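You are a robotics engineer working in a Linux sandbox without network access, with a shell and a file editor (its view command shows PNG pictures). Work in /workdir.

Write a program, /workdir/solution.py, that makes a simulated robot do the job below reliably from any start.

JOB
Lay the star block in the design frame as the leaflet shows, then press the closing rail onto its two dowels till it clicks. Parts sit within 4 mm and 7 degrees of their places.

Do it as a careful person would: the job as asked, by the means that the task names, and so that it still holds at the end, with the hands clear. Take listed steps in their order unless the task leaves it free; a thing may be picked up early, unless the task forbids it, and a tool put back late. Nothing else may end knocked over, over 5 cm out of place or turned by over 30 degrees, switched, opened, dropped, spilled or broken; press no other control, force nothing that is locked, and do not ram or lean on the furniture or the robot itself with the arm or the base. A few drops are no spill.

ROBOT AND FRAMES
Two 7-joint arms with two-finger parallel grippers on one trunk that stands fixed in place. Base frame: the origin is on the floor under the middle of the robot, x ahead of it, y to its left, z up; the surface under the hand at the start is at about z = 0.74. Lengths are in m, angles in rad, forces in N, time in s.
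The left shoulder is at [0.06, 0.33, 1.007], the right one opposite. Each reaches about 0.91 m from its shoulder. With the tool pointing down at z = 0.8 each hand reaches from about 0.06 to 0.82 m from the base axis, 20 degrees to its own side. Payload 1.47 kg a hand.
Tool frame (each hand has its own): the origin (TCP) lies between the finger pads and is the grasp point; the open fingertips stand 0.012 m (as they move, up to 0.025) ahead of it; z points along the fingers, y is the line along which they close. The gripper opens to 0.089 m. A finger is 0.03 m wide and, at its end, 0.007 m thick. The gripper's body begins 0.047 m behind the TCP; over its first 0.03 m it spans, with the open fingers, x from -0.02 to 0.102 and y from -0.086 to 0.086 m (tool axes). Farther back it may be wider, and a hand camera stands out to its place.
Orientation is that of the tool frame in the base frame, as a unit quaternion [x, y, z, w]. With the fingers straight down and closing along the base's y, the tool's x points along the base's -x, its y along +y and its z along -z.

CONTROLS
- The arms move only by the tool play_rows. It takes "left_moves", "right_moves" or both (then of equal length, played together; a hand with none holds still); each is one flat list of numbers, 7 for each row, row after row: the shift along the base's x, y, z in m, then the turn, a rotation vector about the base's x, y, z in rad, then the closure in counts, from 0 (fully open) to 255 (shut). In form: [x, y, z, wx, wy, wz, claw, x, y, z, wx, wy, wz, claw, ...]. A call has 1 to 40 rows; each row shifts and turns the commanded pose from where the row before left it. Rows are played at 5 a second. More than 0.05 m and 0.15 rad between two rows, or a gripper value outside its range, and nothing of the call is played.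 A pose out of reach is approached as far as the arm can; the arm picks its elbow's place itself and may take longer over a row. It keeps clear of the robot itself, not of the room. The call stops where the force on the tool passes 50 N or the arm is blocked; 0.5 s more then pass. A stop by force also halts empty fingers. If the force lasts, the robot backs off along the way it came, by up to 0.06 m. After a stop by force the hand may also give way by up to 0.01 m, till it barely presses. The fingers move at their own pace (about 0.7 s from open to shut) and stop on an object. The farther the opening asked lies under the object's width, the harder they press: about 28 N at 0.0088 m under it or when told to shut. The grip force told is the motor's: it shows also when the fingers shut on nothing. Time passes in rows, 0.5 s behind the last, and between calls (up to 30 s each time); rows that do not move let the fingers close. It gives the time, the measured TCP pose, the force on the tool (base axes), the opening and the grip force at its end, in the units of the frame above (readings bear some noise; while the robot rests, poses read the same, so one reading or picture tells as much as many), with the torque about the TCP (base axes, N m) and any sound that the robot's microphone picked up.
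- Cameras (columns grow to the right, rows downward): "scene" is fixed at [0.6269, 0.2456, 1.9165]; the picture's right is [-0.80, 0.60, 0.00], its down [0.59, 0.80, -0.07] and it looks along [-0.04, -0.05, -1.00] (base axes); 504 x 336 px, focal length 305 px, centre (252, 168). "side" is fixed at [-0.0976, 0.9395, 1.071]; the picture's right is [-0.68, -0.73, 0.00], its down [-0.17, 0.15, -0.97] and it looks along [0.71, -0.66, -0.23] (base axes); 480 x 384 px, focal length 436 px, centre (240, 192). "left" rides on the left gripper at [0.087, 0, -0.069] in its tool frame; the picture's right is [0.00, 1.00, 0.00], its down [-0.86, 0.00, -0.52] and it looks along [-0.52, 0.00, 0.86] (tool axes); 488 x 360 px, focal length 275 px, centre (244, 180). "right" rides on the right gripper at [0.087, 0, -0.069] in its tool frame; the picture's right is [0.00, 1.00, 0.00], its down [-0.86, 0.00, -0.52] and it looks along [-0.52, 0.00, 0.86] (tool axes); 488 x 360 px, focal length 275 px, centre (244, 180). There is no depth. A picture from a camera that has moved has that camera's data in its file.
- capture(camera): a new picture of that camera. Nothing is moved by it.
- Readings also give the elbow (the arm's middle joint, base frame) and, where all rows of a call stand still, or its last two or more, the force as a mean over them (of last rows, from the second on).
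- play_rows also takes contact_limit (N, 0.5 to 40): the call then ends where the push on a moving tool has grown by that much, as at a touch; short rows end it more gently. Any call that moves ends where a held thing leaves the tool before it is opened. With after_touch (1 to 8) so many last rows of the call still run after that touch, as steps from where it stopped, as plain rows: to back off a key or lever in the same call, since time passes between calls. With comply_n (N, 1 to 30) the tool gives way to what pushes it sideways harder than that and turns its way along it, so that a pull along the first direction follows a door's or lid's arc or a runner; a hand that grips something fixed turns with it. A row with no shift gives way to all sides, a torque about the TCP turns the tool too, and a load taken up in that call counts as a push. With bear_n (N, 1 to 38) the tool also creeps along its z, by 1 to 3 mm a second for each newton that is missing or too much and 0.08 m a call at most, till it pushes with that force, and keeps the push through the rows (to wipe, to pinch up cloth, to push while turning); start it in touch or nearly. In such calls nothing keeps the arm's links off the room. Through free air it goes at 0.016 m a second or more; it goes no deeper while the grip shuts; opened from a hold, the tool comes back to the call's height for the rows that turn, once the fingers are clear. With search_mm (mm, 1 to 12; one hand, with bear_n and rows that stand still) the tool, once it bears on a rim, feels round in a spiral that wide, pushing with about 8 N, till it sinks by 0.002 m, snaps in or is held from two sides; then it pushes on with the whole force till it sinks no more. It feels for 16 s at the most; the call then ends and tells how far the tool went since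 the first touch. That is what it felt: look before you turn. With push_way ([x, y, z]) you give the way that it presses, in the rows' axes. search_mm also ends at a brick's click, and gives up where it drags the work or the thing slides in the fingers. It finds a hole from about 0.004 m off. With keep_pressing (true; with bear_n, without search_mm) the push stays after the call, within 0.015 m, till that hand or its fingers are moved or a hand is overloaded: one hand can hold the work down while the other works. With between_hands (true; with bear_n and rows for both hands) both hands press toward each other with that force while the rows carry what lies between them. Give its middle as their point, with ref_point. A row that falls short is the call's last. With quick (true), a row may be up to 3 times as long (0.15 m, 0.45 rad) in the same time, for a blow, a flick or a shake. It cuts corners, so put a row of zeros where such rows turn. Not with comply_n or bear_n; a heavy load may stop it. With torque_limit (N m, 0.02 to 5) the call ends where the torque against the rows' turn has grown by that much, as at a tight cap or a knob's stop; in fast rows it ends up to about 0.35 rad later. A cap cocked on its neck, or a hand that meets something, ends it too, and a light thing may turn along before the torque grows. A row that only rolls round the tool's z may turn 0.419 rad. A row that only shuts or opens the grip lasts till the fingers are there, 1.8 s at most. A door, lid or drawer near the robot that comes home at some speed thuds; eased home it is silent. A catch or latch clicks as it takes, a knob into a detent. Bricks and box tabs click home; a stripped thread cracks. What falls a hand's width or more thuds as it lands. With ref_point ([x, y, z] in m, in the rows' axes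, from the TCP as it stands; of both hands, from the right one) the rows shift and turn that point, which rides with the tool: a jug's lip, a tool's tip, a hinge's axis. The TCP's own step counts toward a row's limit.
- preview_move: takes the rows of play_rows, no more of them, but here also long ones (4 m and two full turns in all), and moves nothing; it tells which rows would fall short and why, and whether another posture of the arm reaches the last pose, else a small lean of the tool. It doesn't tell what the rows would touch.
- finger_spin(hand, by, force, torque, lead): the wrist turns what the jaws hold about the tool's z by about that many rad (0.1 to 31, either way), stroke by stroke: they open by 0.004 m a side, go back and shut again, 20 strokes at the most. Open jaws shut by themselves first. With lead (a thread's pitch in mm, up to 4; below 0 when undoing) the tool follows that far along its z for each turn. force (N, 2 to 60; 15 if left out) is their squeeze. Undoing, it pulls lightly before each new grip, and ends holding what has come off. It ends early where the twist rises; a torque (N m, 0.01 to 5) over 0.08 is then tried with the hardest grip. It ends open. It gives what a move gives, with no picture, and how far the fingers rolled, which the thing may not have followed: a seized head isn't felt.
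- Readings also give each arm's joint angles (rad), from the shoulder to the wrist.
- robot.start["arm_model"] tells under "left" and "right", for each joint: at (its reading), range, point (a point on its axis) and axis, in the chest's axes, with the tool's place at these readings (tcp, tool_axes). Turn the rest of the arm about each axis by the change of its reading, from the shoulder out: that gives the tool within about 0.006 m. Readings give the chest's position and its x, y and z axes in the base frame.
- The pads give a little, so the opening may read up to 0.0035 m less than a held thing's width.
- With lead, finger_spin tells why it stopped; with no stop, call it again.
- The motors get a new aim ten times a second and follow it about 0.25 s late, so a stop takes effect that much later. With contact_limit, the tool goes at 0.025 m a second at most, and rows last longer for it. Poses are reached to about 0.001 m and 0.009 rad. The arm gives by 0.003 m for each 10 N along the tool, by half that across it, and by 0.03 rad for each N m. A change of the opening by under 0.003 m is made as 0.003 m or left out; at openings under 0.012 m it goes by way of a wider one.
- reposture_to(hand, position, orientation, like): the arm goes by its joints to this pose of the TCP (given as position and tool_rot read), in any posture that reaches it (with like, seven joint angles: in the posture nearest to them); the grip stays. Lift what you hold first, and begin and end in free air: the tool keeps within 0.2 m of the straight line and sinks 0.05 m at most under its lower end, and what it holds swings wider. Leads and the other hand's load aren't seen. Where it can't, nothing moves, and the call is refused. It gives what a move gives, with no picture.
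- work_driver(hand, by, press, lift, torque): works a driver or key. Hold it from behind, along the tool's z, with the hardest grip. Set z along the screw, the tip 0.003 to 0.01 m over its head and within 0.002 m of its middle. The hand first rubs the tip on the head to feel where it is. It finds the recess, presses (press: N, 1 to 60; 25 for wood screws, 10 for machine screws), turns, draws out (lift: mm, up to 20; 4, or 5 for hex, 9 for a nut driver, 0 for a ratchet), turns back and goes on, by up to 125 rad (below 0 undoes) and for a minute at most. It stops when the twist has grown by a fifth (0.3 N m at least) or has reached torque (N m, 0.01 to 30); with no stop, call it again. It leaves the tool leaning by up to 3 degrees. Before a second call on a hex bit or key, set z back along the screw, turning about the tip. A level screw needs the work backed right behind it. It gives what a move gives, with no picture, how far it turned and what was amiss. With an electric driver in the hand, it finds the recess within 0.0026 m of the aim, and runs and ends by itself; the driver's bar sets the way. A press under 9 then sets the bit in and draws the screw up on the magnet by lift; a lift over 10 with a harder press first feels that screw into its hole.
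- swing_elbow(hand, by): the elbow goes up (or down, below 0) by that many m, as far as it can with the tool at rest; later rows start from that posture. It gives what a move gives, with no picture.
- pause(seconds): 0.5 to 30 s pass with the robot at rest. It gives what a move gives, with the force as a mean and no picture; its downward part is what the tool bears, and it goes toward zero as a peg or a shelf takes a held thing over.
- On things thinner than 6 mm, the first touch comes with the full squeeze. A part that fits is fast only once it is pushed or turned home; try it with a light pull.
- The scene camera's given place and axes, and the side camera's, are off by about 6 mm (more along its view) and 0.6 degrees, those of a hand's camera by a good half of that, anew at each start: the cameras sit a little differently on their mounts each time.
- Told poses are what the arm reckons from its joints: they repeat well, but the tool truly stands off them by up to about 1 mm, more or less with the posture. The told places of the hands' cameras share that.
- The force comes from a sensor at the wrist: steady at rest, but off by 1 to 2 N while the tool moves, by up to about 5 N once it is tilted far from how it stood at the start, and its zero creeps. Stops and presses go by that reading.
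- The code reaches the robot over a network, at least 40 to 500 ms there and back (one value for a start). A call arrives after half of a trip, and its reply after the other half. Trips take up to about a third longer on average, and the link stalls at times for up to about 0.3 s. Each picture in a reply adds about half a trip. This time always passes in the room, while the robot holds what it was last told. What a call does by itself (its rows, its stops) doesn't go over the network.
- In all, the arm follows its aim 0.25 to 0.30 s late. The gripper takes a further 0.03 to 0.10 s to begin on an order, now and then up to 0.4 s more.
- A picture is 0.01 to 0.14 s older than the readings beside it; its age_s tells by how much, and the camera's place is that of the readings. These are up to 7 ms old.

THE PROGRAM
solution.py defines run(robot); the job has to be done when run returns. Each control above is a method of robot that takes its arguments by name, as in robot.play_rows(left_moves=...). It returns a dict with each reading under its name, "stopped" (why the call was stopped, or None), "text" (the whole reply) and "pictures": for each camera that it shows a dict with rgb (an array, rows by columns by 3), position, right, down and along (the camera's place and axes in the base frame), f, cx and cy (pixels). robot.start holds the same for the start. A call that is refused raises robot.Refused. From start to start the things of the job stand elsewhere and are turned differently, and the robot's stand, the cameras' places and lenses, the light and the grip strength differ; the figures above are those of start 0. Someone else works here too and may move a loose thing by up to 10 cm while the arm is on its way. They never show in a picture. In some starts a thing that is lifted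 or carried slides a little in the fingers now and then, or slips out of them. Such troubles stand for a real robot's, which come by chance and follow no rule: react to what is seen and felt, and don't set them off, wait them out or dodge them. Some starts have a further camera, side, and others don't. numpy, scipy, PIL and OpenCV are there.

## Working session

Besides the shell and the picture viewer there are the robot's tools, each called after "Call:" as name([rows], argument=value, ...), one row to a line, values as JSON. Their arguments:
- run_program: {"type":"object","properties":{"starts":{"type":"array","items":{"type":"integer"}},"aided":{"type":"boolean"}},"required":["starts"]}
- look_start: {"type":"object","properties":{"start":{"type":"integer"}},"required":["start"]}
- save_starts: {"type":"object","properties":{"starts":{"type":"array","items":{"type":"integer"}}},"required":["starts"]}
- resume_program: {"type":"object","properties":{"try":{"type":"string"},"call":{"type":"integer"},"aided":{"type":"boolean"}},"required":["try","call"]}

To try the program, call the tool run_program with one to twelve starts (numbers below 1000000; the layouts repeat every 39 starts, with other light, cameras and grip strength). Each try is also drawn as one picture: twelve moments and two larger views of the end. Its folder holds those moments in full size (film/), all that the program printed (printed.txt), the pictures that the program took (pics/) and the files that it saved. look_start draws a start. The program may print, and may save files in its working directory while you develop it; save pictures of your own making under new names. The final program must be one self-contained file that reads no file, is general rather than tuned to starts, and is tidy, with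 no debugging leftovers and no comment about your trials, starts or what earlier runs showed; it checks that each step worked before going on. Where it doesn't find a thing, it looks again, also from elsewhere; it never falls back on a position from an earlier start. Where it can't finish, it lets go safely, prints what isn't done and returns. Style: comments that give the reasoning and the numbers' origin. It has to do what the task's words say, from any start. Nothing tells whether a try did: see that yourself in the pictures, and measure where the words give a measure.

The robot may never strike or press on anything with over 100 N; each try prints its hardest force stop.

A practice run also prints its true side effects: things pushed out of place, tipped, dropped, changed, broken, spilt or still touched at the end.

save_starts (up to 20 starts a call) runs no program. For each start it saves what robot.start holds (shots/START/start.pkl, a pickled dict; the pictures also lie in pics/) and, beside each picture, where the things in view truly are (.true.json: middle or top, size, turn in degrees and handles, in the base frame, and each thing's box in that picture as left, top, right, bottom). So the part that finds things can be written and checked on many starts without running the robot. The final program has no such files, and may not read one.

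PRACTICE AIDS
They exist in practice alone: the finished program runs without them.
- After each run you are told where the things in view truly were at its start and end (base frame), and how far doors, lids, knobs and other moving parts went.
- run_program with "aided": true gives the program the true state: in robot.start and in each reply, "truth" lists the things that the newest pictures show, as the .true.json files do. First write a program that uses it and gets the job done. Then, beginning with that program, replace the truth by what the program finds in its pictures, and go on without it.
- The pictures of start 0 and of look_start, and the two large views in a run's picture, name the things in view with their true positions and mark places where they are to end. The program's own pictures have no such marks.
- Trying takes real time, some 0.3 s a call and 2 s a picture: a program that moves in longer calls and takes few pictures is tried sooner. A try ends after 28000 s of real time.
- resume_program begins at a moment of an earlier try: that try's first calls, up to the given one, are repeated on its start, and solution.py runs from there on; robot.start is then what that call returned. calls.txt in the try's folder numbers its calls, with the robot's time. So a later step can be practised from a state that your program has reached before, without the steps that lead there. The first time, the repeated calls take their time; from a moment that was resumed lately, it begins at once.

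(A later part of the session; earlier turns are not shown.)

```bash
cd /workdir; sed -n 1,330p src/f_job.py
```

```text
# ---------------------------------------------------------------- the job

STEPS = SLOTS + [("rail", RAIL_PLACE)]
RAIL_STEP = len(SLOTS)
KINDS = ("blue", "yellow", "red", "white", "rail")
# From 0.44 m up, views of these points cover what the left and the right hand can reach.
SURVEY = ([(0.42, 0.22), (0.50, 0.60), (0.72, 0.40)], [(0.42, -0.22), (0.75, -0.18)])


def apart(a, b):
    return np.linalg.norm(a.p[:2] - b.p[:2])


def cheapest(plans):
    return min(filter(None, plans), key=lambda plan: plan.cost, default=None)


def in_place(step, pose, closed):
    """The job allows 4 mm and 7 degrees. Until the rail has closed the frame,
    1 mm and 2 degrees of that are left for the camera's error, and its place must be free."""
    kind, slot = STEPS[step]
    shape = SHAPES[kind]
    pose = shape.turned_like(pose, slot)
    middle = np.r_[shape.outline.mean(0), 0]
    shift = np.linalg.norm((pose(middle) - slot(middle))[:2])
    turn = abs(wrap(pose.yaw - slot.yaw))
    if closed:
        return shift < 4 * MM and turn < 7 * DEG
    return shift < 3 * MM and turn < 5 * DEG and footprint(shape, pose)[:, 0].min() > DOWEL_X + RAIL_WIDTH / 2


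def aim_for(step):
    """Patches go about 1 mm toward the walls, which leaves room for the later ones and the rail.
    The rail goes to the outside of its play on the dowels, to clear the ends of the side walls."""
    kind, slot = STEPS[step]
    row, column = np.round(slot.p[:2] / CELL)
    return slot.shifted(np.array([-1, 0, 0] if kind == "rail" else [0.85 - 0.25 * row, 0.6 * column, 0]) * MM)


class Job:
    def __init__(self, robot):
        self.arms = [Arm(robot, side) for side in ("left", "right")]
        self.troubles = (Setback, robot.Refused)
        self.frame = self.leaflet = None
        self.views, self.surveys = [], 0   # the last survey's pictures
        self.loose = []    # fits of the things that still lie about
        self.laid = {}     # for each step that is done, the thing's pose in the frame
        self.doubted = {}  # the same for those that the last inspection did not bear out
        self.failed = []   # tool poses tried in vain for the present step
        self.lost = True   # something is not where it was thought to be, which calls for a survey

    # ------------------------------------------------------------ what is where

    def laid_things(self, frame, but=None):
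        """(shape, pose) pairs; like the frame below, 1 mm low so as not to hide a neighbour's edge."""
        return [(SHAPES[STEPS[step][0]], frame * pose.raised(-MM)) for step, pose in self.laid.items() if step != but]

    def fixtures(self):
        return [(FRAME, self.frame.raised(-MM)), (LEAFLET, self.leaflet * LEAFLET_AXES), *self.laid_things(self.frame)]

    def obstacles(self, but):
        return self.fixtures() + [(SHAPES[thing.kind], thing.pose) for thing in self.loose if thing is not but]

    def on_frame(self, thing):
        return np.abs(self.frame.inv()(thing.pose.p)[:2]).max() < OUTER + 0.01

    def is_laid(self, thing):
        """Compared in the picture, where an error of depth doesn't count."""
        pivot, view = SHAPES[thing.kind].pivot, thing.view
        return any(np.linalg.norm(view.project((self.frame * pose)(pivot)) - view.project(thing.pose(pivot)))
                   < 0.014 * view.pixels_per_metre(thing.pose.p)
                   for step, pose in self.laid.items() if STEPS[step][0] == thing.kind)

    def grounded(self, found):
        """Depth is the least sure part of a fit, most of all on the narrow rail. But nothing
        lies under the table top, and away from the frame the rail lies on a board at the highest."""
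        highest = TABLE_Z + BOARD_THICK if found.kind == "rail" and not self.on_frame(found) else np.inf
        found.pose = found.view.at_level(found.pose, np.clip(found.pose.p[2], TABLE_Z, highest))
        return found

    def note(self, found):
        """A new sighting replaces older ones of the same thing."""
        self.loose = [old for old in self.loose
                      if old.kind != found.kind or apart(old.pose, found.pose) > 0.6 * SHAPES[old.kind].radius]
        if not self.is_laid(found):
            self.loose.append(found)

    def without_laid(self, view):
        """Blanks the laid things' colours, so that a patch of the same cloth on top of them stands out."""
        for step, pose in self.laid.items():
            kind = STEPS[step][0]
            for colour, prism in zip((kind, "knob"), SHAPES[kind].prisms):
                view.blank(view.colour_map(colour), (self.frame * pose)(prism.corners))
        return view

    def notice(self, view, middle, half):
        """Forgets loose things that this view shows to be gone, and notes those around middle."""
        view, fixtures = self.without_laid(view), self.fixtures()

        def gone(thing):
            face = thing.pose(SHAPES[thing.kind].face)
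            return view.sees(face, fixtures).mean() > 0.7 and view.likeness(thing.kind, face, fixtures) < 0.3

        self.loose = [thing for thing in self.loose if not gone(thing) and not self.is_laid(thing)]
        for kind in KINDS:
            for found in find_things(view, kind, middle, half, self.frame, fixtures):
                self.note(self.grounded(found))

    def free_spots(self, kind, yaw, count):
        """(cost, pose) on the best places of bare table where a thing can wait; best turned to yaw."""
        shape, obstacles, spots = SHAPES[kind], self.obstacles(None), []
        for x, y in np.mgrid[0.31:0.47:0.05, -0.2:0.41:0.05].reshape(2, -1).T:   # near the robot, so in easy reach
            spot = flat(x, y, TABLE_Z, yaw)
            area = spot(shape.face * [1.3, 1.3, 0])
            bare = max(view.likeness("table", area) for view in self.views)
            crowd = sum(crowding(area + offset, obstacles) for offset in ring(0.02))
            spots.append((10 * (1 - bare) + crowd + 2 * np.hypot(x - 0.39, y - 0.05), spot))
        turns = (0,) if shape is RAIL else (0, 45 * DEG, -45 * DEG, 90 * DEG, -90 * DEG, np.pi)
        return [(cost + 0.4 * abs(turn), pose) for cost, spot in sorted(spots, key=lambda pair: pair[0])[:count]
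                for turn in turns for pose in shape.turns(spot * flat(0, 0, 0, turn))]

    # ------------------------------------------------------------ getting about

    def travel(self, arm, goal):
        """With the other arm parked. Where the straight way brushes the leaflet
        or leaves the arm's reach, it is bent back toward the robot."""
        self.other(arm).park()
        if arm.shortfalls > 1 or arm.awkward() and not arm.load:   # a load goes along only as a last resort
            arm.park()
        stops = [goal]
        if self.leaflet is not None:
            points = hand_points(arm.opening)
            if arm.load:
                points = np.r_[points, arm.held(SHAPES[arm.load].prisms[0].corners)]
            to_leaflet, inward = (self.leaflet * LEAFLET_AXES).inv(), self.leaflet.R[:, 0]

            def room(pose):
                clearance = LEAFLET.distance((to_leaflet * pose)(points)).min()
                return min(clearance - 0.03, STRETCH_LIMIT - arm.stretch(pose), 0)

            ends = (arm.pose, goal)
            for line in np.arange(max(end.p @ inward for end in ends), 0.25, -0.03):
                corners = [end.shifted(min(line - end.p @ inward, 0) * inward) for end in ends]
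                if min(map(room, arm.way(*corners))) > min(map(room, ends)) - MM:
                    stops = [corner for corner, end in zip(corners, ends) if apart(corner, end) > MM] + [goal]
                    break
        for stop in stops:
            arm.move(stop)

    def look_at(self, arm, point, distance, *attitude):
        self.travel(arm, arm.viewpoint(point, distance, *attitude))
        return arm.look()

    def other(self, arm):
        return self.arms[arm is self.arms[0]]

    def nearest_arm(self, point):
        return min(self.arms, key=lambda arm: np.linalg.norm(point - arm.shoulder))

    # ------------------------------------------------------------ looking about

    def survey(self):
        """Looks over the whole table with shut fingers, from other places each time."""
        shift = ring(0.07)[self.surveys * 3 % 7]
        self.surveys += 1
        views = []
        for arm, points in zip(self.arms, SURVEY):
            arm.set_opening(0)
            views += [self.look_at(arm, np.r_[xy, TABLE_Z] + shift, 0.44) for xy in points]
        known = self.frame if self.laid else None
        fits = filter(None, (find_frame(view, view.camera.p, 0.4, known, self.laid_things) for view in views))
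        found = max(fits, key=lambda f: f.support * min(len(f.points), 200), default=None)
        if found is None or found.support < 0.4:
            raise Setback("the design frame is not to be seen")
        if self.frame is None or not found.pose.near(self.frame, 0.015, 4 * DEG):
            self.frame = flat(*found.pose.p[:2], FLOOR_Z, found.pose.yaw)
        self.leaflet = find_leaflet(views, self.frame)
        self.views, self.loose, self.lost = views, [], False
        for view in views:
            self.notice(view, view.camera.p, 0.4)

    def calibrate(self, arm):
        """A camera sits about 4 mm off its told place. Seen from several sides, the frame shows which way."""
        arm.set_opening(FULL_OPENING)
        attitudes = np.array([(-110, 0), (-30, 30), (20, 0), (110, 0)]) * DEG
        views = [self.look_at(arm, self.frame.p, 0.26, *attitude) for attitude in attitudes]
        frame = self.frame
        for depths in ((0, 7, -7, 14, -14), (0,)):   # the second round starts from the first one's mount
            fits = [fit_frame(view, frame, depths=depths) for view in views]
            fits = [found for found in fits if found.support > 0.5 and len(found.points) > 50]
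            if len(fits) < 3:
                self.lost = True
                raise Setback("the design frame is not where it was")
            mount, frame, worst = camera_mount(fits)
            for view in views:
                view.camera = view.told * mount
        if worst > 3 * MM:
            raise Setback("the views of the design frame disagree")
        # Each arm errs by about 1 mm in its own way; much more than that, and the frame has been moved.
        if all(other.bias is None for other in self.arms) or not frame.near(self.frame, 6 * MM, 1.5 * DEG):
            self.frame = frame
        arm.mount, arm.bias = mount, frame.p - self.frame.p

    def refit_frame(self, view, guess, load=()):
        """A narrow search, which can't jump to a neighbouring edge."""
        return fit(view, "frame", guess, (1.5, 1.5, 1, 0.2, 0.2, 0.4), [*load, *self.laid_things(guess)], 1.2 * MM)

    def trusted(self, found):
        """From close by, bevels and shadows may blur over half of the frame's edges; 3 mm off, few are met."""
        if found.support < 0.3:
            self.lost = True
            raise Setback("the design frame is not where it was")
        return found.pose

    def track_frame(self, arm, view):
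        """The frame's pose in a close view, which shows too little of it to follow more than 2 mm."""
        load = [(SHAPES[arm.load], view.tool * arm.held)] if arm.load else []
        return self.trusted(self.refit_frame(view, self.frame.shifted(arm.bias), load))

    def locate_frame(self, arm, view):
        """The frame's pose in a view of all of it; it is light, and may have been shoved.
        Once it is filled, its own edges are easily mistaken for each other, but the patches' are not."""
        laid = [(STEPS[step][0], pose) for step, pose in self.laid.items()]
        fits = [self.refit_frame(view, self.frame.shifted(arm.bias))]
        fits += filter(None, [find_frame(view, self.frame.p, 0.2, self.frame, self.laid_things)])
        fits += [self.refit_frame(view, match_laid(view, laid, found.pose, 0.03)[0]) for found in fits]
        frame = self.trusted(max(fits, key=lambda f: f.support + 0.1 * match_laid(view, laid, f.pose)[1]))
        self.frame = flat(*(frame.p - arm.bias)[:2], self.frame.p[2], frame.yaw)
        return frame

    def fit_laid(self, view, frame, step, spread):
        others = [(FRAME, frame.raised(-MM)), *self.laid_things(frame, step)]
        return fit(view, STEPS[step][0], frame * self.laid[step], spread, others, 4 * MM)

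    def check_laid(self, view, frame, step):
        """Whether the view shows this step's thing in its place; its pose is kept if so."""
        found = self.fit_laid(view, frame, step, (5, 5, 0.7, 1, 1, 8))
        pose = frame.inv() * found.pose
        seen = found.support > 0.55 and found.colour > 0.7 and found.share > 0.3
        good = seen and in_place(step, pose, RAIL_STEP in self.laid)
        if good:
            self.laid[step] = flat(*pose.p[:2], 0, pose.yaw)
        return good

    def inspect(self):
        """Looks the frame over from above. What three views fail to show in its place counts as not laid."""
        self.laid = {**self.doubted, **self.laid}   # they may only have been hidden
        arm, doubted = self.nearest_arm(self.frame.p), set(self.laid)
        arm.set_opening(FULL_OPENING)
        for twist in (0, 70 * DEG, -70 * DEG):
            view = self.look_at(arm, self.frame.p, 0.26, twist, 20 * DEG)
            frame = self.locate_frame(arm, view)
            doubted = {step for step in doubted if not self.check_laid(view, frame, step)}
            if not doubted:
                break
        self.doubted = {step: self.laid.pop(step) for step in doubted}
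        if self.clicked():   # then the rail is home, and pulling at it would lift the whole frame
            self.laid.setdefault(RAIL_STEP, aim_for(RAIL_STEP))
        self.notice(view, self.frame.p, 0.2)

    # ------------------------------------------------------------ taking

    def plan(self, step, things):
        """The best way to bring one of the things to its place, or first to where it is easier to take."""
        kind, slot = STEPS[step]
        place = self.frame * slot

        def best(things, goals):
            return cheapest(choose_plan(self.arms, t, goals(t.kind), self.obstacles(t), self.failed) for t in things)

        # What may hide laid parts goes to the table, so that their places can be looked at first.
        ready = [t for t in things if t.kind == kind and not (self.doubted and self.on_frame(t))]
        direct = best(ready, lambda kind: [(0, pose) for pose in SHAPES[kind].turns(place)])
        if direct and direct.cost < 3.5:
            return direct
        # A way round by the table takes a second pick, and has to be clearly better.
        return cheapest([direct, best(things, lambda kind: [
            (cost + 2 + 0.5 * len(self.failed), spot) for cost, spot in self.free_spots(kind, place.yaw, 3)])])

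    def approach(self, step):
        """Brings a hand over a thing for this step, and gives the plan once it has seen it from there."""
        kind, view = STEPS[step][0], None
        for _ in range(6):
            # Whatever lies astray in the frame has to go first, from the top down.
            astray = [t for t in self.loose if self.on_frame(t)]
            things = ([t for t in astray if all(other.pose.p[2] < t.pose.p[2] + PATCH_THICK for other in astray)]
                      or [t for t in self.loose if t.kind == kind])
            plan = (self.plan(step, [t for t in things if t.view is view]) if view else None) or self.plan(step, things)
            if plan is None:
                self.lost = True
                raise Setback(f"no {kind} part is to be seen within reach")
            arm = plan.arm
            if plan.thing.view is view and arm.hovers_over(plan.grip):
                return plan
            arm.set_opening(plan.grasp.opening)
            self.failed.append(plan.grip)   # unless the hand gets there and sees the thing
            self.travel(arm, plan.grip.backed(HOVER))
            view = arm.look()
            self.loose.remove(plan.thing)
            self.notice(view, plan.thing.pose.p, 0.14)
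            if any(t.view is view and t.kind == plan.thing.kind for t in self.loose):
                self.failed.pop()
        raise Setback(f"the {kind} part is not where it was")

    def close_in(self, plan):
        """Takes a last look from just behind the grasp, and gives the thing's pose."""
        arm, thing, grasp = plan.arm, plan.thing, plan.grasp
        arm.set_opening(grasp.opening)
        for _ in range(3):
            aim = thing.pose * grasp.pick
            arm.move(aim.backed(CLOSE))
            thing = self.grounded(fit_loose(self.without_laid(arm.look()), thing.kind, thing.pose, self.fixtures()))
            if thing.score < 1.2 or thing.colour < 0.6 or not thing.pose.near(plan.thing.pose, 0.012, 20 * DEG):
                break
            if (thing.pose * grasp.pick).near(aim, 5 * MM, 10 * DEG):
                return thing.pose
        raise Setback(f"the {thing.kind} part has moved")

    def pick(self, plan):
        arm, kind, grasp = plan.arm, plan.thing.kind, plan.grasp
        lying = self.close_in(plan)
        grip = lying * grasp.pick
        if grasp.roll:
            # The lower finger rises by 2 mm as it closes; the arm, sprung by that much, makes up for it.
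            arm.feel(grip.raised(-4 * MM), 3)
            arm.glide(arm.pose.raised(-2 * MM))
        elif not arm.feel(grip, 5, 3 * MM) and not arm.pose.near(grip, 3 * MM, 3 * DEG):
            raise Setback(f"the fingers met something on their way to the {kind} part")
```

```bash
cd /workdir; sed -n 331,620p src/f_job.py; cat src/z_debug.py; cat tests/fault.py
```

```text
        self.loose.remove(plan.thing)
        arm.load, arm.origin = kind, lying
        arm.held = grasp.hold.inv() if grasp.roll else arm.pose.inv() * lying
        arm.set_opening(0, now=True)
        if not arm.holds():
            raise Setback(f"the fingers missed the {kind} part")
        level = flat(*lying.p[:2], CARRY_Z, lying.yaw) * arm.held.inv()
        arm.move(level if arm.reaches(level) and not grasp.roll else arm.pose.raised(CARRY_Z - lying.p[2]))
        self.check_load(arm)

    def check_load(self, arm):
        """A load may slide between the fingers, so its pose there is measured before each use."""
        if not arm.holds():
            raise Setback("the part slipped out of the fingers")
        view = arm.look()
        found = fit_held(view, arm.load, view.tool * arm.held)
        # The hand's shadow dulls the colour. Only its end tells how far the rail has slid.
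        if found.score < 1.0 or found.colour < 0.35 or arm.load == "rail" and found.mark < 0.35:
            raise Setback("the part is not where it should be in the fingers")
        arm.held = view.tool.inv() * found.pose
        return view

    # ------------------------------------------------------------ putting

    def carry(self, arm, goal):
        self.travel(arm, goal.raised(CARRY_Z - goal.p[2]) * arm.held.inv())

    def set_down(self, arm, spot):
        kind = arm.load
        self.carry(arm, spot)
        if arm.feel(spot.raised(0.015) * arm.held.inv(), 3, 3 * MM):
            arm.feel(spot.raised(-6 * MM) * arm.held.inv(), 3, 1.5 * MM)
        arm.release()
        self.notice(arm.look(), spot.p, SHAPES[kind].radius + 0.06)

    def sight(self, arm):
        """Measures load and frame in one picture, which cancels most of the arm's own error."""
        return self.track_frame(arm, self.check_load(arm))

    def way_in(self, step):
        """Where to lower a patch: shifted toward free floor, if possible 3.5 mm from walls and neighbours."""
        kind, aim = STEPS[step][0], aim_for(step)
        if kind == "rail":
            return aim
        shifts = np.mgrid[-12:12.1:0.25, -12:12.1:0.25].reshape(2, -1).T * MM
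        others = WALLS + [disc(DOWEL_RADIUS, *top[:2]) for top in DOWEL_TOPS]
        others += [footprint(shape, pose) for shape, pose in self.laid_things(Pose())]
        lack = [np.maximum(3.5 * MM - gaps(footprint(SHAPES[kind], aim), other, shifts), 0) for other in others]
        return aim.shifted(np.r_[shifts[(np.square(lack).sum(0) + 0.002 * (shifts ** 2).sum(1)).argmin()], 0])

    def hover(self, arm, frame, target):
        """Brings the load to a pose in the frame, measuring and correcting. Gives the frame as last seen."""
        for _ in range(3):
            arm.move(frame * target * arm.held.inv())
            frame = self.sight(arm)
            load, goal = arm.pose * arm.held, frame * target
            if apart(load, goal) < 0.9 * MM and load.near(goal, 2.5 * MM, 1.5 * DEG):
                break
        return frame

    def lower(self, arm, frame, entry, above, force):
        """Lowers the load from a height until it touches. Gives the frame as last seen."""
        frame = self.hover(arm, frame, entry.raised(above))
        arm.feel(frame * entry.raised(-3 * MM) * arm.held.inv(), force, 1.5 * MM)
        return frame

    def lower_patch(self, arm, entry, goal):
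        """If the patch meets an edge above the floor, it is lifted and aimed anew."""
        frame = self.sight(arm)
        for nudge in ring(1.2 * MM)[[0, 0, 1, 3, 5]]:
            frame = self.lower(arm, frame, entry.shifted(nudge), WALL_HEIGHT + 5 * MM, 3)
            # On a neighbour it stands 6 mm high, and its height in the fingers may read 3 mm too high.
            if arm.height_over(frame) < 4.2 * MM:
                return self.slide(arm, frame * goal)
        raise Setback(f"the {arm.load} part does not go into its place")

    def lower_rail(self, arm, entry):
        """The dowels rub in the rail's holes with about 4 N; over 1 mm off them, it stands 8 to 12 mm high.
        There is one search only, since that may drag the frame or push the rail up between the fingers."""
        frame, down = self.lower(arm, self.sight(arm), entry, DOWEL_HEIGHT + 4 * MM, 7), 6.5 * MM
        if arm.height_over(frame) > down:
            arm.send(STILL, bear_n=12, search_mm=4, push_way=[0, 0, -1])
        if arm.height_over(frame) > down:
            raise Setback("the rail does not go onto its dowels")
        # Drawn outward against the dowels, it clears the side walls' ends, and its far end comes down too.
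        arm.feel(arm.pose.shifted(-5 * MM * frame.R[:, 0]), 3, MM)
        arm.feel(arm.pose.raised(-5 * MM), 7, MM)

    def slide(self, arm, goal):
        """Moves a patch that has touched the floor level to its goal; neighbours that are in the way yield."""
        for lift in (0.5 * MM, 0, 0):
            load = arm.pose * arm.held
            if not lift and apart(load, goal) < 0.6 * MM:
                break
            level = flat(*goal.p[:2], lift, goal.yaw) * flat(*load.p[:2], 0, load.yaw).inv()
            if not arm.feel(level * arm.pose, 3, MM):
                break

    def set_in(self, arm, step, goal):
        kind, slot = STEPS[step]
        turn = flat(0, 0, 0, SHAPES[kind].turned_like(slot, self.frame.inv() * goal).yaw - slot.yaw)
        entry = self.way_in(step) * turn
        self.carry(arm, self.frame * entry)
        if kind == "rail":
            self.lower_rail(arm, entry)
        else:
            self.lower_patch(arm, entry, aim_for(step) * turn)
        arm.release()
        self.laid[step] = aim_for(step)
        self.doubted.pop(step, None)
        view = arm.look()
        frame = self.track_frame(arm, view)
        # From this close a tilt shows to 1 degree; with an edge on its neighbour, a patch leans by 6 or more.
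        if kind != "rail" and self.fit_laid(view, frame, step, (5, 5, 1.5, 4, 4, 8)).pose.tilt > 3.5 * DEG:
            del self.laid[step]
        elif not self.check_laid(view, frame, step):
            self.inspect()
        if step not in self.laid:
            raise Setback(f"the {kind} part does not lie in its place")

    def turn_over(self, giver, roll):
        """Rolls the rail about its length by passing it to the other hand; each leans half of that to its own side."""
        taker, middle = self.other(giver), Pose([0.47, 0, 0.89])   # a level hand clears the knobs at this height
        giver.held = giver.pose.inv() * RAIL.turned_like(giver.pose * giver.held, giver.pose)
        height = RAIL_WIDTH if is_tipped(giver.opening) else RAIL_HEIGHT
        before = middle * Pose(R=rot([-giver.sign * roll / 2, 0, 0])) * Pose(-height / 2 * UP)
        after = middle * Pose(R=rot([-taker.sign * roll / 2, 0, 0])) * Pose(-RAIL_HEIGHT / 2 * UP)
        grasp = Grasp("rail", 0, 4 * MM, 0, 0, -0.09 * np.sign(giver.held.inv().p[0]))   # by the free end
        self.travel(giver, middle * giver.held.inv())
        self.check_load(giver)
        giver.move(before * giver.held.inv())
        taker.set_opening(grasp.opening)
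        taker.move((after * grasp.pick).backed(HOVER))
        taker.load, taker.held, taker.origin = "rail", grasp.hold.inv(), giver.origin
        if taker.feel(after * grasp.pick, 5, 3 * MM):
            taker.set_opening(0, now=True)
        if not taker.holds():
            taker.release()
            raise Setback("the other hand missed the rail")
        giver.release()
        giver.park()
        taker.move(middle * taker.held.inv())
        self.put_away(taker)

    def lay(self, step):
        plan = self.approach(step)
        arm, thing = plan.arm, plan.thing
        self.failed += [plan.grip, plan.drop]
        self.pick(plan)
        # A fall may have rolled the rail. From its side, a quarter turn leaves it upright or upside down.
        roll = thing.kind == "rail" and (np.pi / 2 if is_tipped(arm.opening) else np.pi * shows_holes(thing))
        if roll and arm.held.tilt < 20 * DEG:
            self.turn_over(arm, roll)
        elif roll:   # leaning fingers would be in the other hand's way
            self.put_away(arm)
        elif plan.goal.p[2] < TABLE_Z + FLOOR_HEIGHT / 2:
            self.set_down(arm, plan.goal)
        else:
            self.set_in(arm, step, plan.goal)
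            self.failed = []

    # ------------------------------------------------------------ closing

    def clicked(self):
        return any(word in sound for arm in self.arms for sound in arm.sounds for word in ("snap", "click"))

    def press(self, along):
        """Presses the rail with shut fingertips, as it would slide in the pads. Gives how high it stays there."""
        top = self.frame * RAIL_PLACE * flat(along, 0, RAIL_HEIGHT + fingertip(0), 0)
        arm, outward = self.nearest_arm(top.p), -self.frame.R[:, 0]
        tool = min((Pose(top.p - 2 * MM * outward, tool_axes(turn.yaw)) for turn in RAIL.turns(top)),
                   key=lambda pose: abs(arm.twist(pose)))
        arm.set_opening(0)
        self.travel(arm, tool.raised(0.04))
        arm.move(tool.raised(0.016))
        unloaded = arm.force
        arm.feel(tool.raised(-4 * MM), 4)
        # Its play on the dowels lets it hang on a side wall's end; a light stroke outward draws it off.
        # The arm's give takes up about half of the stroke's 7 mm.
        arm.send(STILL + [(*MM * outward, 0, 0, 0)] * 7 + STILL, bear_n=6)
        for _ in range(25):
            push = arm.force - unloaded
            if self.clicked() or push[2] > 44:   # the robot stops by itself at 50 N
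                break
            # 2 mm add about 4 N. The arm bows sideways under that, so it yields to the side force.
            arm.play([(*push[:2] / 6 * MM, -2 * MM, 0, 0, 0), *STILL])
        height = arm.pose.p[2] - top.p[2]
        arm.move(tool.raised(HOVER))
        return height

    def close_rail(self):
        """Presses in the middle, then over each dowel, until the click is heard."""
        heights = [self.press(along) for along in (0, DOWEL_Y, -DOWEL_Y) if not self.clicked()]
        if not self.clicked():
            if max(heights) > 3 * MM:   # it stands on something, and has to be laid anew
                del self.laid[RAIL_STEP]
            raise Setback("the rail has not clicked")

    # ------------------------------------------------------------ the whole

    def missing(self):
        return [step for step in range(len(STEPS)) if step not in self.laid]

    def put_away(self, arm):
        """Sets a load down on bare table, or else where it came from."""
        lying = arm.pose * arm.held
        arm.move(arm.pose.raised(max(CARRY_Z - lying.p[2], 0)))
        yaw = self.frame.yaw + np.pi / 2 if arm.load == "rail" else lying.yaw
        spots = self.free_spots(arm.load, yaw, 25) + [(4, arm.origin)]
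        points, obstacles = hand_points(arm.opening + PLAY_TO_LEAVE), self.obstacles(None)

        def cost(option):
            tool = option[1] * arm.held.inv()
            return option[0] + strain(arm, tool, 0.05) + crowding(tool(points), obstacles)

        self.set_down(arm, arm.origin if arm.shortfalls else min(spots, key=cost)[1])

    def free_hands(self):
        """Afterwards no hand holds or touches anything."""
        for arm in self.arms:
            if arm.holds() and not (arm.load == "rail" and self.clicked()):
                self.put_away(arm)
            elif arm.load or arm.is_low() and not arm.shortfalls:
                arm.release()
                self.notice(arm.look(), arm.pose.p, 0.2)
            if arm.shortfalls:
                arm.park()

    def work(self):
        """Goes on from whatever is known to be done."""
        self.free_hands()
        if self.lost:
            self.survey()
        for arm in reversed(self.arms):
            if arm.bias is None:
                self.calibrate(arm)
        if self.laid or self.failed:
            self.inspect()
        for _ in range(2 * len(STEPS)):   # a part may have to be set down once for a better grasp
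            if not self.missing():
                break
            self.lay(self.missing()[0])
            if self.doubted or self.missing() == [RAIL_STEP] and not self.failed:
                self.inspect()
        else:
            raise Setback("no grasp serves for the next part")
        self.close_rail()
        self.inspect()
        if self.missing():
            raise Setback("a part has left its place")

    def let_go(self):
        """Leaves both hands empty and at rest, whatever else fails."""
        with contextlib.suppress(*self.troubles):
            self.free_hands()
        for arm in self.arms:
            with contextlib.suppress(*self.troubles):
                if arm.holds():   # nowhere to take it: straight down onto whatever is there
                    arm.feel(arm.pose.raised(TABLE_Z - (arm.pose * arm.held).p[2]), 3, 0.01)
                    arm.release()
                arm.park()

    def undone(self):
        parts = [f"{STEPS[step][0]} part (step {step + 1} of {len(STEPS)}) not laid" for step in self.missing()]
        return parts + ([] if self.clicked() else ["rail not clicked home"])


def run(robot):
    job = Job(robot)
    for _ in range(30):
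        try:
            job.work()
            outcome = "Done: the star block is laid and the rail has clicked home."
            break
        except job.troubles as why:
            print(f"Looking again: {why}.")
    else:
        outcome = f"Not done: {'; '.join(job.undone()) or 'the finished block could not be checked'}."
    job.let_go()
    print(outcome)


# ---------------------------------------------------------------- development only
import pickle, time, traceback
np.set_printoptions(suppress=True, precision=1, linewidth=200)
_log = open("log.txt", "w"); _views = []; _T = {"t": 0, "truth": []}
def L(*a): print("%6.1f" % _T["t"], *a, file=_log, flush=True)
def PS(P): return "%s y%.1f t%.1f" % (P.p * 1e3, P.yaw / DEG, P.tilt / DEG)
Fit.__repr__ = lambda s: "%s %s sup %.2f out %.2f col %.2f mark %.2f share %.2f n %d" % (s.kind, PS(s.pose), s.support, s.outline, s.colour, s.mark, s.share, len(s.points))
_listen = Arm.listen
def listen(self, r):
    _T["t"] = r.get("t", _T["t"])
    for l in r["text"].splitlines():
        if l.startswith("heard"): L("SOUND", l)
    if "truth" in r and r.get("pictures"): _T["truth"] = r["truth"]
    if r.get("pictures") and self.side in r["pictures"] and r is not self.robot.start:
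        c = dict(r["pictures"][self.side]); c.update(side=self.side, tool=(self.pose.p, self.pose.R), opening=self.opening, mount=(self.mount.p, self.mount.R), table=self.table_colour, truth=r.get("truth"), t=_T["t"], load=self.load, held=(self.held.p, self.held.R) if self.load else None)
        _views.append(c); L("  look", len(_views) - 1, self.side)
    return _listen(self, r)
Arm.listen = listen
def _wrap(owner, name, after=None, before=None):
    f = getattr(owner, name) if owner else globals()[name]
    def g(*a, **k):
        if before: before(*a, **k)
        r = f(*a, **k)
        if after: after(r, *a, **k)
        return r
    setattr(owner, name, g) if owner else globals().__setitem__(name, g)
_depth = [0]
def _quiet(name):
    f = globals()[name]
    def g(*a, **k):
        _depth[0] += 1
        try: r = f(*a, **k)
        finally: _depth[0] -= 1
        if not _depth[0] and r is not None and r != []: L("    ", name, r)
        return r
    globals()[name] = g
for n in ("fit", "fit_held", "fit_loose", "fit_frame", "find_things", "find_frame"): _quiet(n)
_wrap(Arm, "feel", lambda r, a, goal, *x: L("  feel", "free" if r else "TOUCH", (a.pose.p - goal.p) * 1e3, "F", a.force, "w %.1f" % (a.opening * 1e3)))
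_wrap(Arm, "move", lambda r, a, goal: L("  move", a.side, PS(goal), "err", (a.pose.p - goal.p) * 1e3, "%.1f" % (np.linalg.norm(rotvec(a.pose.R @ goal.R.T)) / DEG), "w %.1f" % (a.opening * 1e3)))
_wrap(Job, "pick", before=lambda j, p: L("PICK", p.thing.kind, p.arm.side, "cost %.1f pitch %.0f twist %.0f>%.0f roll %.0f" % (p.cost, p.grasp.pick.tilt / DEG, p.arm.twist(p.grip) / DEG, p.arm.twist(p.drop) / DEG, p.grasp.roll / DEG), PS(p.thing.pose), "to", PS(p.goal)))
_wrap(Job, "lay", before=lambda j, s: L("LAY", s, STEPS[s][0], "loose", "".join(t.kind[0] for t in j.loose)))
_wrap(Job, "check_laid", lambda r, j, v, fr, s: L("  CHECK", s, r, PS(STEPS[s][1].inv() * j.laid[s]) if r else ""))
_wrap(Job, "survey", lambda r, j: L("SURVEY frame", PS(j.frame), "leaflet", PS(j.leaflet), "".join(t.kind[0] for t in j.loose)))
_wrap(Job, "inspect", before=lambda j: L("INSPECT"))
_wrap(Job, "free_hands", before=lambda j: L("FREE"))
_wrap(Job, "press", lambda r, j, a: L("  height %.1f" % (r * 1e3)), lambda j, a: L("PRESS", a))
_wrap(Job, "turn_over", before=lambda j, a, r: L("TURNOVER", a.side, r))
_wrap(None, "camera_mount", lambda r, fits: L("MOUNT", r[0].p * 1e3, rotvec(r[0].R) / DEG, PS(r[1]), "worst %.1f" % (r[2] * 1e3), len(fits)))
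_wrap(Arm, "park", before=lambda a: a.pose.near(a.rest, 0.02, 0.2) or L("  park", a.side, "FLIPPED" if a.flipped() else "", np.array(a.joints)))
_wrap(Arm, "send", lambda r, a, rows, **k: "bear_n" in k and L("  bear", a.force, a.pose.p * 1e3, r))
_wrap(Arm, "send", lambda r, a, rows, **k: r and "as much as" not in r and L("  STOP", r[:110], a.pose.p * 1e3))
_wrap(Arm, "set_opening", lambda r, a, o, now=False: now and o == 0 and L("  grip w %.1f" % (a.opening * 1e3), a.force))
_wrap(Job, "slide", lambda r, j, a, g: L("  slid", (g.inv() * a.pose * a.held).p * 1e3))
_wrap(Arm, "play", lambda r, a, rows, **k: L("  press F", a.force, a.pose.p * 1e3) if a.force[2] > 7 else None)
_init = Setback.__init__
def _si(self, *a): _init(self, *a); L("SETBACK", *a)
Setback.__init__ = _si
_run = run
def run(robot):
    try: _run(robot)
    except Exception: traceback.print_exc(); traceback.print_exc(file=_log)
    finally:
        for c in _views: c["rgb"] = cv2.imencode(".png", c["rgb"])[1]
        pickle.dump(_views, open("views.pkl", "wb")); _log.flush(); print("t", _T["t"], "views", len(_views))

# deliberate mishaps, to exercise the recovery code
_did = set()
def _once(key):
    new = key not in _did; _did.add(key); return new
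_set_in = Job.set_in
def _faulty_set_in(j, arm, step, goal):
    rng = np.random.default_rng(int(abs(j.frame.p[0]) * 1e5) + step)
    if step in (5, 10, 11, 13) and _once(step):
        j.carry(arm, goal.shifted(j.frame.R @ np.r_[rng.uniform(0.02, 0.09), rng.uniform(-0.05, 0.05), 0]))
        L("FAULT drop over the frame"); arm.set_opening(0.03, now=True); arm.set_opening(0, now=True)
        raise Setback("injected drop")
    _set_in(j, arm, step, goal)
Job.set_in = _faulty_set_in
```

```bash
cd /workdir; grep -n "FAULT\|SETBACK" runs/032_start49/log.txt | head -30; cat y2.py; cat dv.py; cat y22.py
```

```text
82:  98.1 SETBACK the blue part has moved
275: 274.5 FAULT drop over the frame
277: 277.4 SETBACK injected drop
520: 476.4 SETBACK no blue part is to be seen within reach
589: 544.0 FAULT drop over the frame
591: 546.9 SETBACK injected drop
675: 608.7 FAULT drop over the frame
677: 611.3 SETBACK injected drop
826: 716.0 FAULT drop over the frame
828: 718.6 SETBACK injected drop
889: 744.0 SETBACK no blue part is to be seen within reach
971: 828.4 SETBACK no blue part is to be seen within reach
1053: 905.0 SETBACK no blue part is to be seen within reach
1135: 985.1 SETBACK no blue part is to be seen within reach
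1217:1066.6 SETBACK no blue part is to be seen within reach
1304:1150.5 SETBACK no blue part is to be seen within reach
1387:1225.7 SETBACK no blue part is to be seen within reach
1476:1316.3 SETBACK no blue part is to be seen within reach
1559:1401.3 SETBACK no blue part is to be seen within reach
1640:1483.6 SETBACK no blue part is to be seen within reach
1722:1564.3 SETBACK no blue part is to be seen within reach
1803:1641.5 SETBACK no blue part is to be seen within reach
1888:1729.3 SETBACK no blue part is to be seen within reach
1972:1816.7 SETBACK no blue part is to be seen within reach
2054:1890.7 SETBACK no blue part is to be seen within reach
2137:1979.3 SETBACK no blue part is to be seen within reach
2218:2057.3 SETBACK no blue part is to be seen within reach
2298:2128.3 SETBACK no blue part is to be seen within reach
2383:2220.6 SETBACK no blue part is to be seen within reach
2479:2327.2 SETBACK no blue part is to be seen within reach
exec(open('dv.py').read())
ims=[];names=[]
for a in sys.argv[1:]:
    run,idx=a.split(':');V=load(run)
    for i in map(int,idx.split(',')):
        ims.append(draw(mk(V[i]),[],1));names.append(run[9:]+':%d'%i)
mont(ims,3,'v/a.png',1,names)
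import pickle,glob,time,sys
exec(''.join(open(f).read() for f in ['src/a_head.py','src/b_shapes.py','src/c_vision.py','src/d_arm.py','src/e_plan.py','src/f_job.py']))
from mont import mont
np.set_printoptions(suppress=True,linewidth=200,precision=3)
def draw(v,fits,scale=2,others=[]):
    im=cv2.resize(v.rgb[...,::-1].astype(np.uint8),None,fx=scale,fy=scale,interpolation=cv2.INTER_CUBIC)
    for f in fits:
        pass
        for p in (v.project(f.pose(f.points))+.5)*scale-.5: cv2.circle(im,tuple((p*16).astype(int)),14,(0,255,0),-1,cv2.LINE_AA,4)
    return im
def tpose(t):
    k=t['name'].split()[0];k={'closing':'rail','design':'frame'}.get(k,k)
    if k not in SHAPES: return None,None
    P=flat(*t['centre'],t['yaw']*DEG)
    if SHAPES[k] is TRIANGLE: P=P.shifted(P.R@[-.0122,-.0122,0])
    return k,P
def PS(P): return "%s y%.1f t%.1f" % ((P.p * 1e3).round(1), P.yaw / DEG, P.tilt / DEG)
Fit.__repr__ = lambda s: "%s %s sup %.2f out %.2f col %.2f mark %.2f share %.2f n %d" % (s.kind, PS(s.pose), s.support, s.outline, s.colour, s.mark, s.share, len(s.points))
def load(run):
    V=pickle.load(open(glob.glob(f'runs/{run}/views.pkl')[0],'rb'))
    for c in V: c['rgb']=cv2.imdecode(c['rgb'],1)
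    return V
def mk(c):
    v=type('x',(),{'told':Pose(c['position'],np.array([c[k] for k in('right','down','along')]).T)})
    return View(c,Pose(*c['tool']) if 'tool' in c else v.told*CAMERA.inv(),Pose(*c['mount']),c['opening'],c['table'])
def zoom(v,f,half=70,scale=3,gain=1):
    im=cv2.resize((v.rgb[...,::-1]*gain).clip(0,255).astype(np.uint8),None,fx=scale,fy=scale,interpolation=cv2.INTER_CUBIC)
    for p in (v.project(f.pose(f.points))+.5)*scale-.5: cv2.circle(im,tuple((p*16).astype(int)),14,(0,255,0),-1,cv2.LINE_AA,4)
    u=(v.project(f.pose(SHAPES[f.kind].face.mean(0)))*scale).astype(int);h=half*scale
    return np.pad(im,((h,h),(h,h),(0,0)))[max(u[1],0):u[1]+2*h,max(u[0],0):u[0]+2*h].copy()
def near_truth(c,v,kind=None):
    T=[(tpose(t),t) for t in c['truth']];T=[(k,P,t) for (k,P),t in T if k and k!='frame' and (kind is None or k==kind)];T.sort(key=lambda x:np.linalg.norm(x[1].p[:2]-v.tool([0,0,.04])[:2]));return T[0]
exec(open('dv.py').read())
from collections import defaultdict
S=pickle.load(open('/tmp/rails.pkl','rb'));R=defaultdict(list);tot=0;t0=time.time()
for s in S:
    v=mk(s['c']);F=Pose(*s['F']);laid=[(k,Pose(p,R_)) for k,p,R_ in s['laid']];P=Pose(*s['P'])
    others=[(FRAME,F.raised(-MM))]+[(SHAPES[k],p.raised(-MM)) for k,p in laid]
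    fs=find_things(v,'rail',F.p,.2,F,others)
    ok=[f for f in fs if np.linalg.norm((f.pose.p-P.p)[:2])<.015]
    tot+=bool(ok)
    R[s['run'][9:],s['key'][2]].append(('%d/%d'%((ok[0].pose.p[2]+.008-P.p[2])*1e3,ok[0].pose.tilt/DEG) if ok else '-')+'!'*(len(fs)-len(ok))+('s' if v.camera.p[2]>1.1 else ''))
for k,r in R.items(): print(*k,*r)
print(tot,len(S),(time.time()-t0)/len(S))
```

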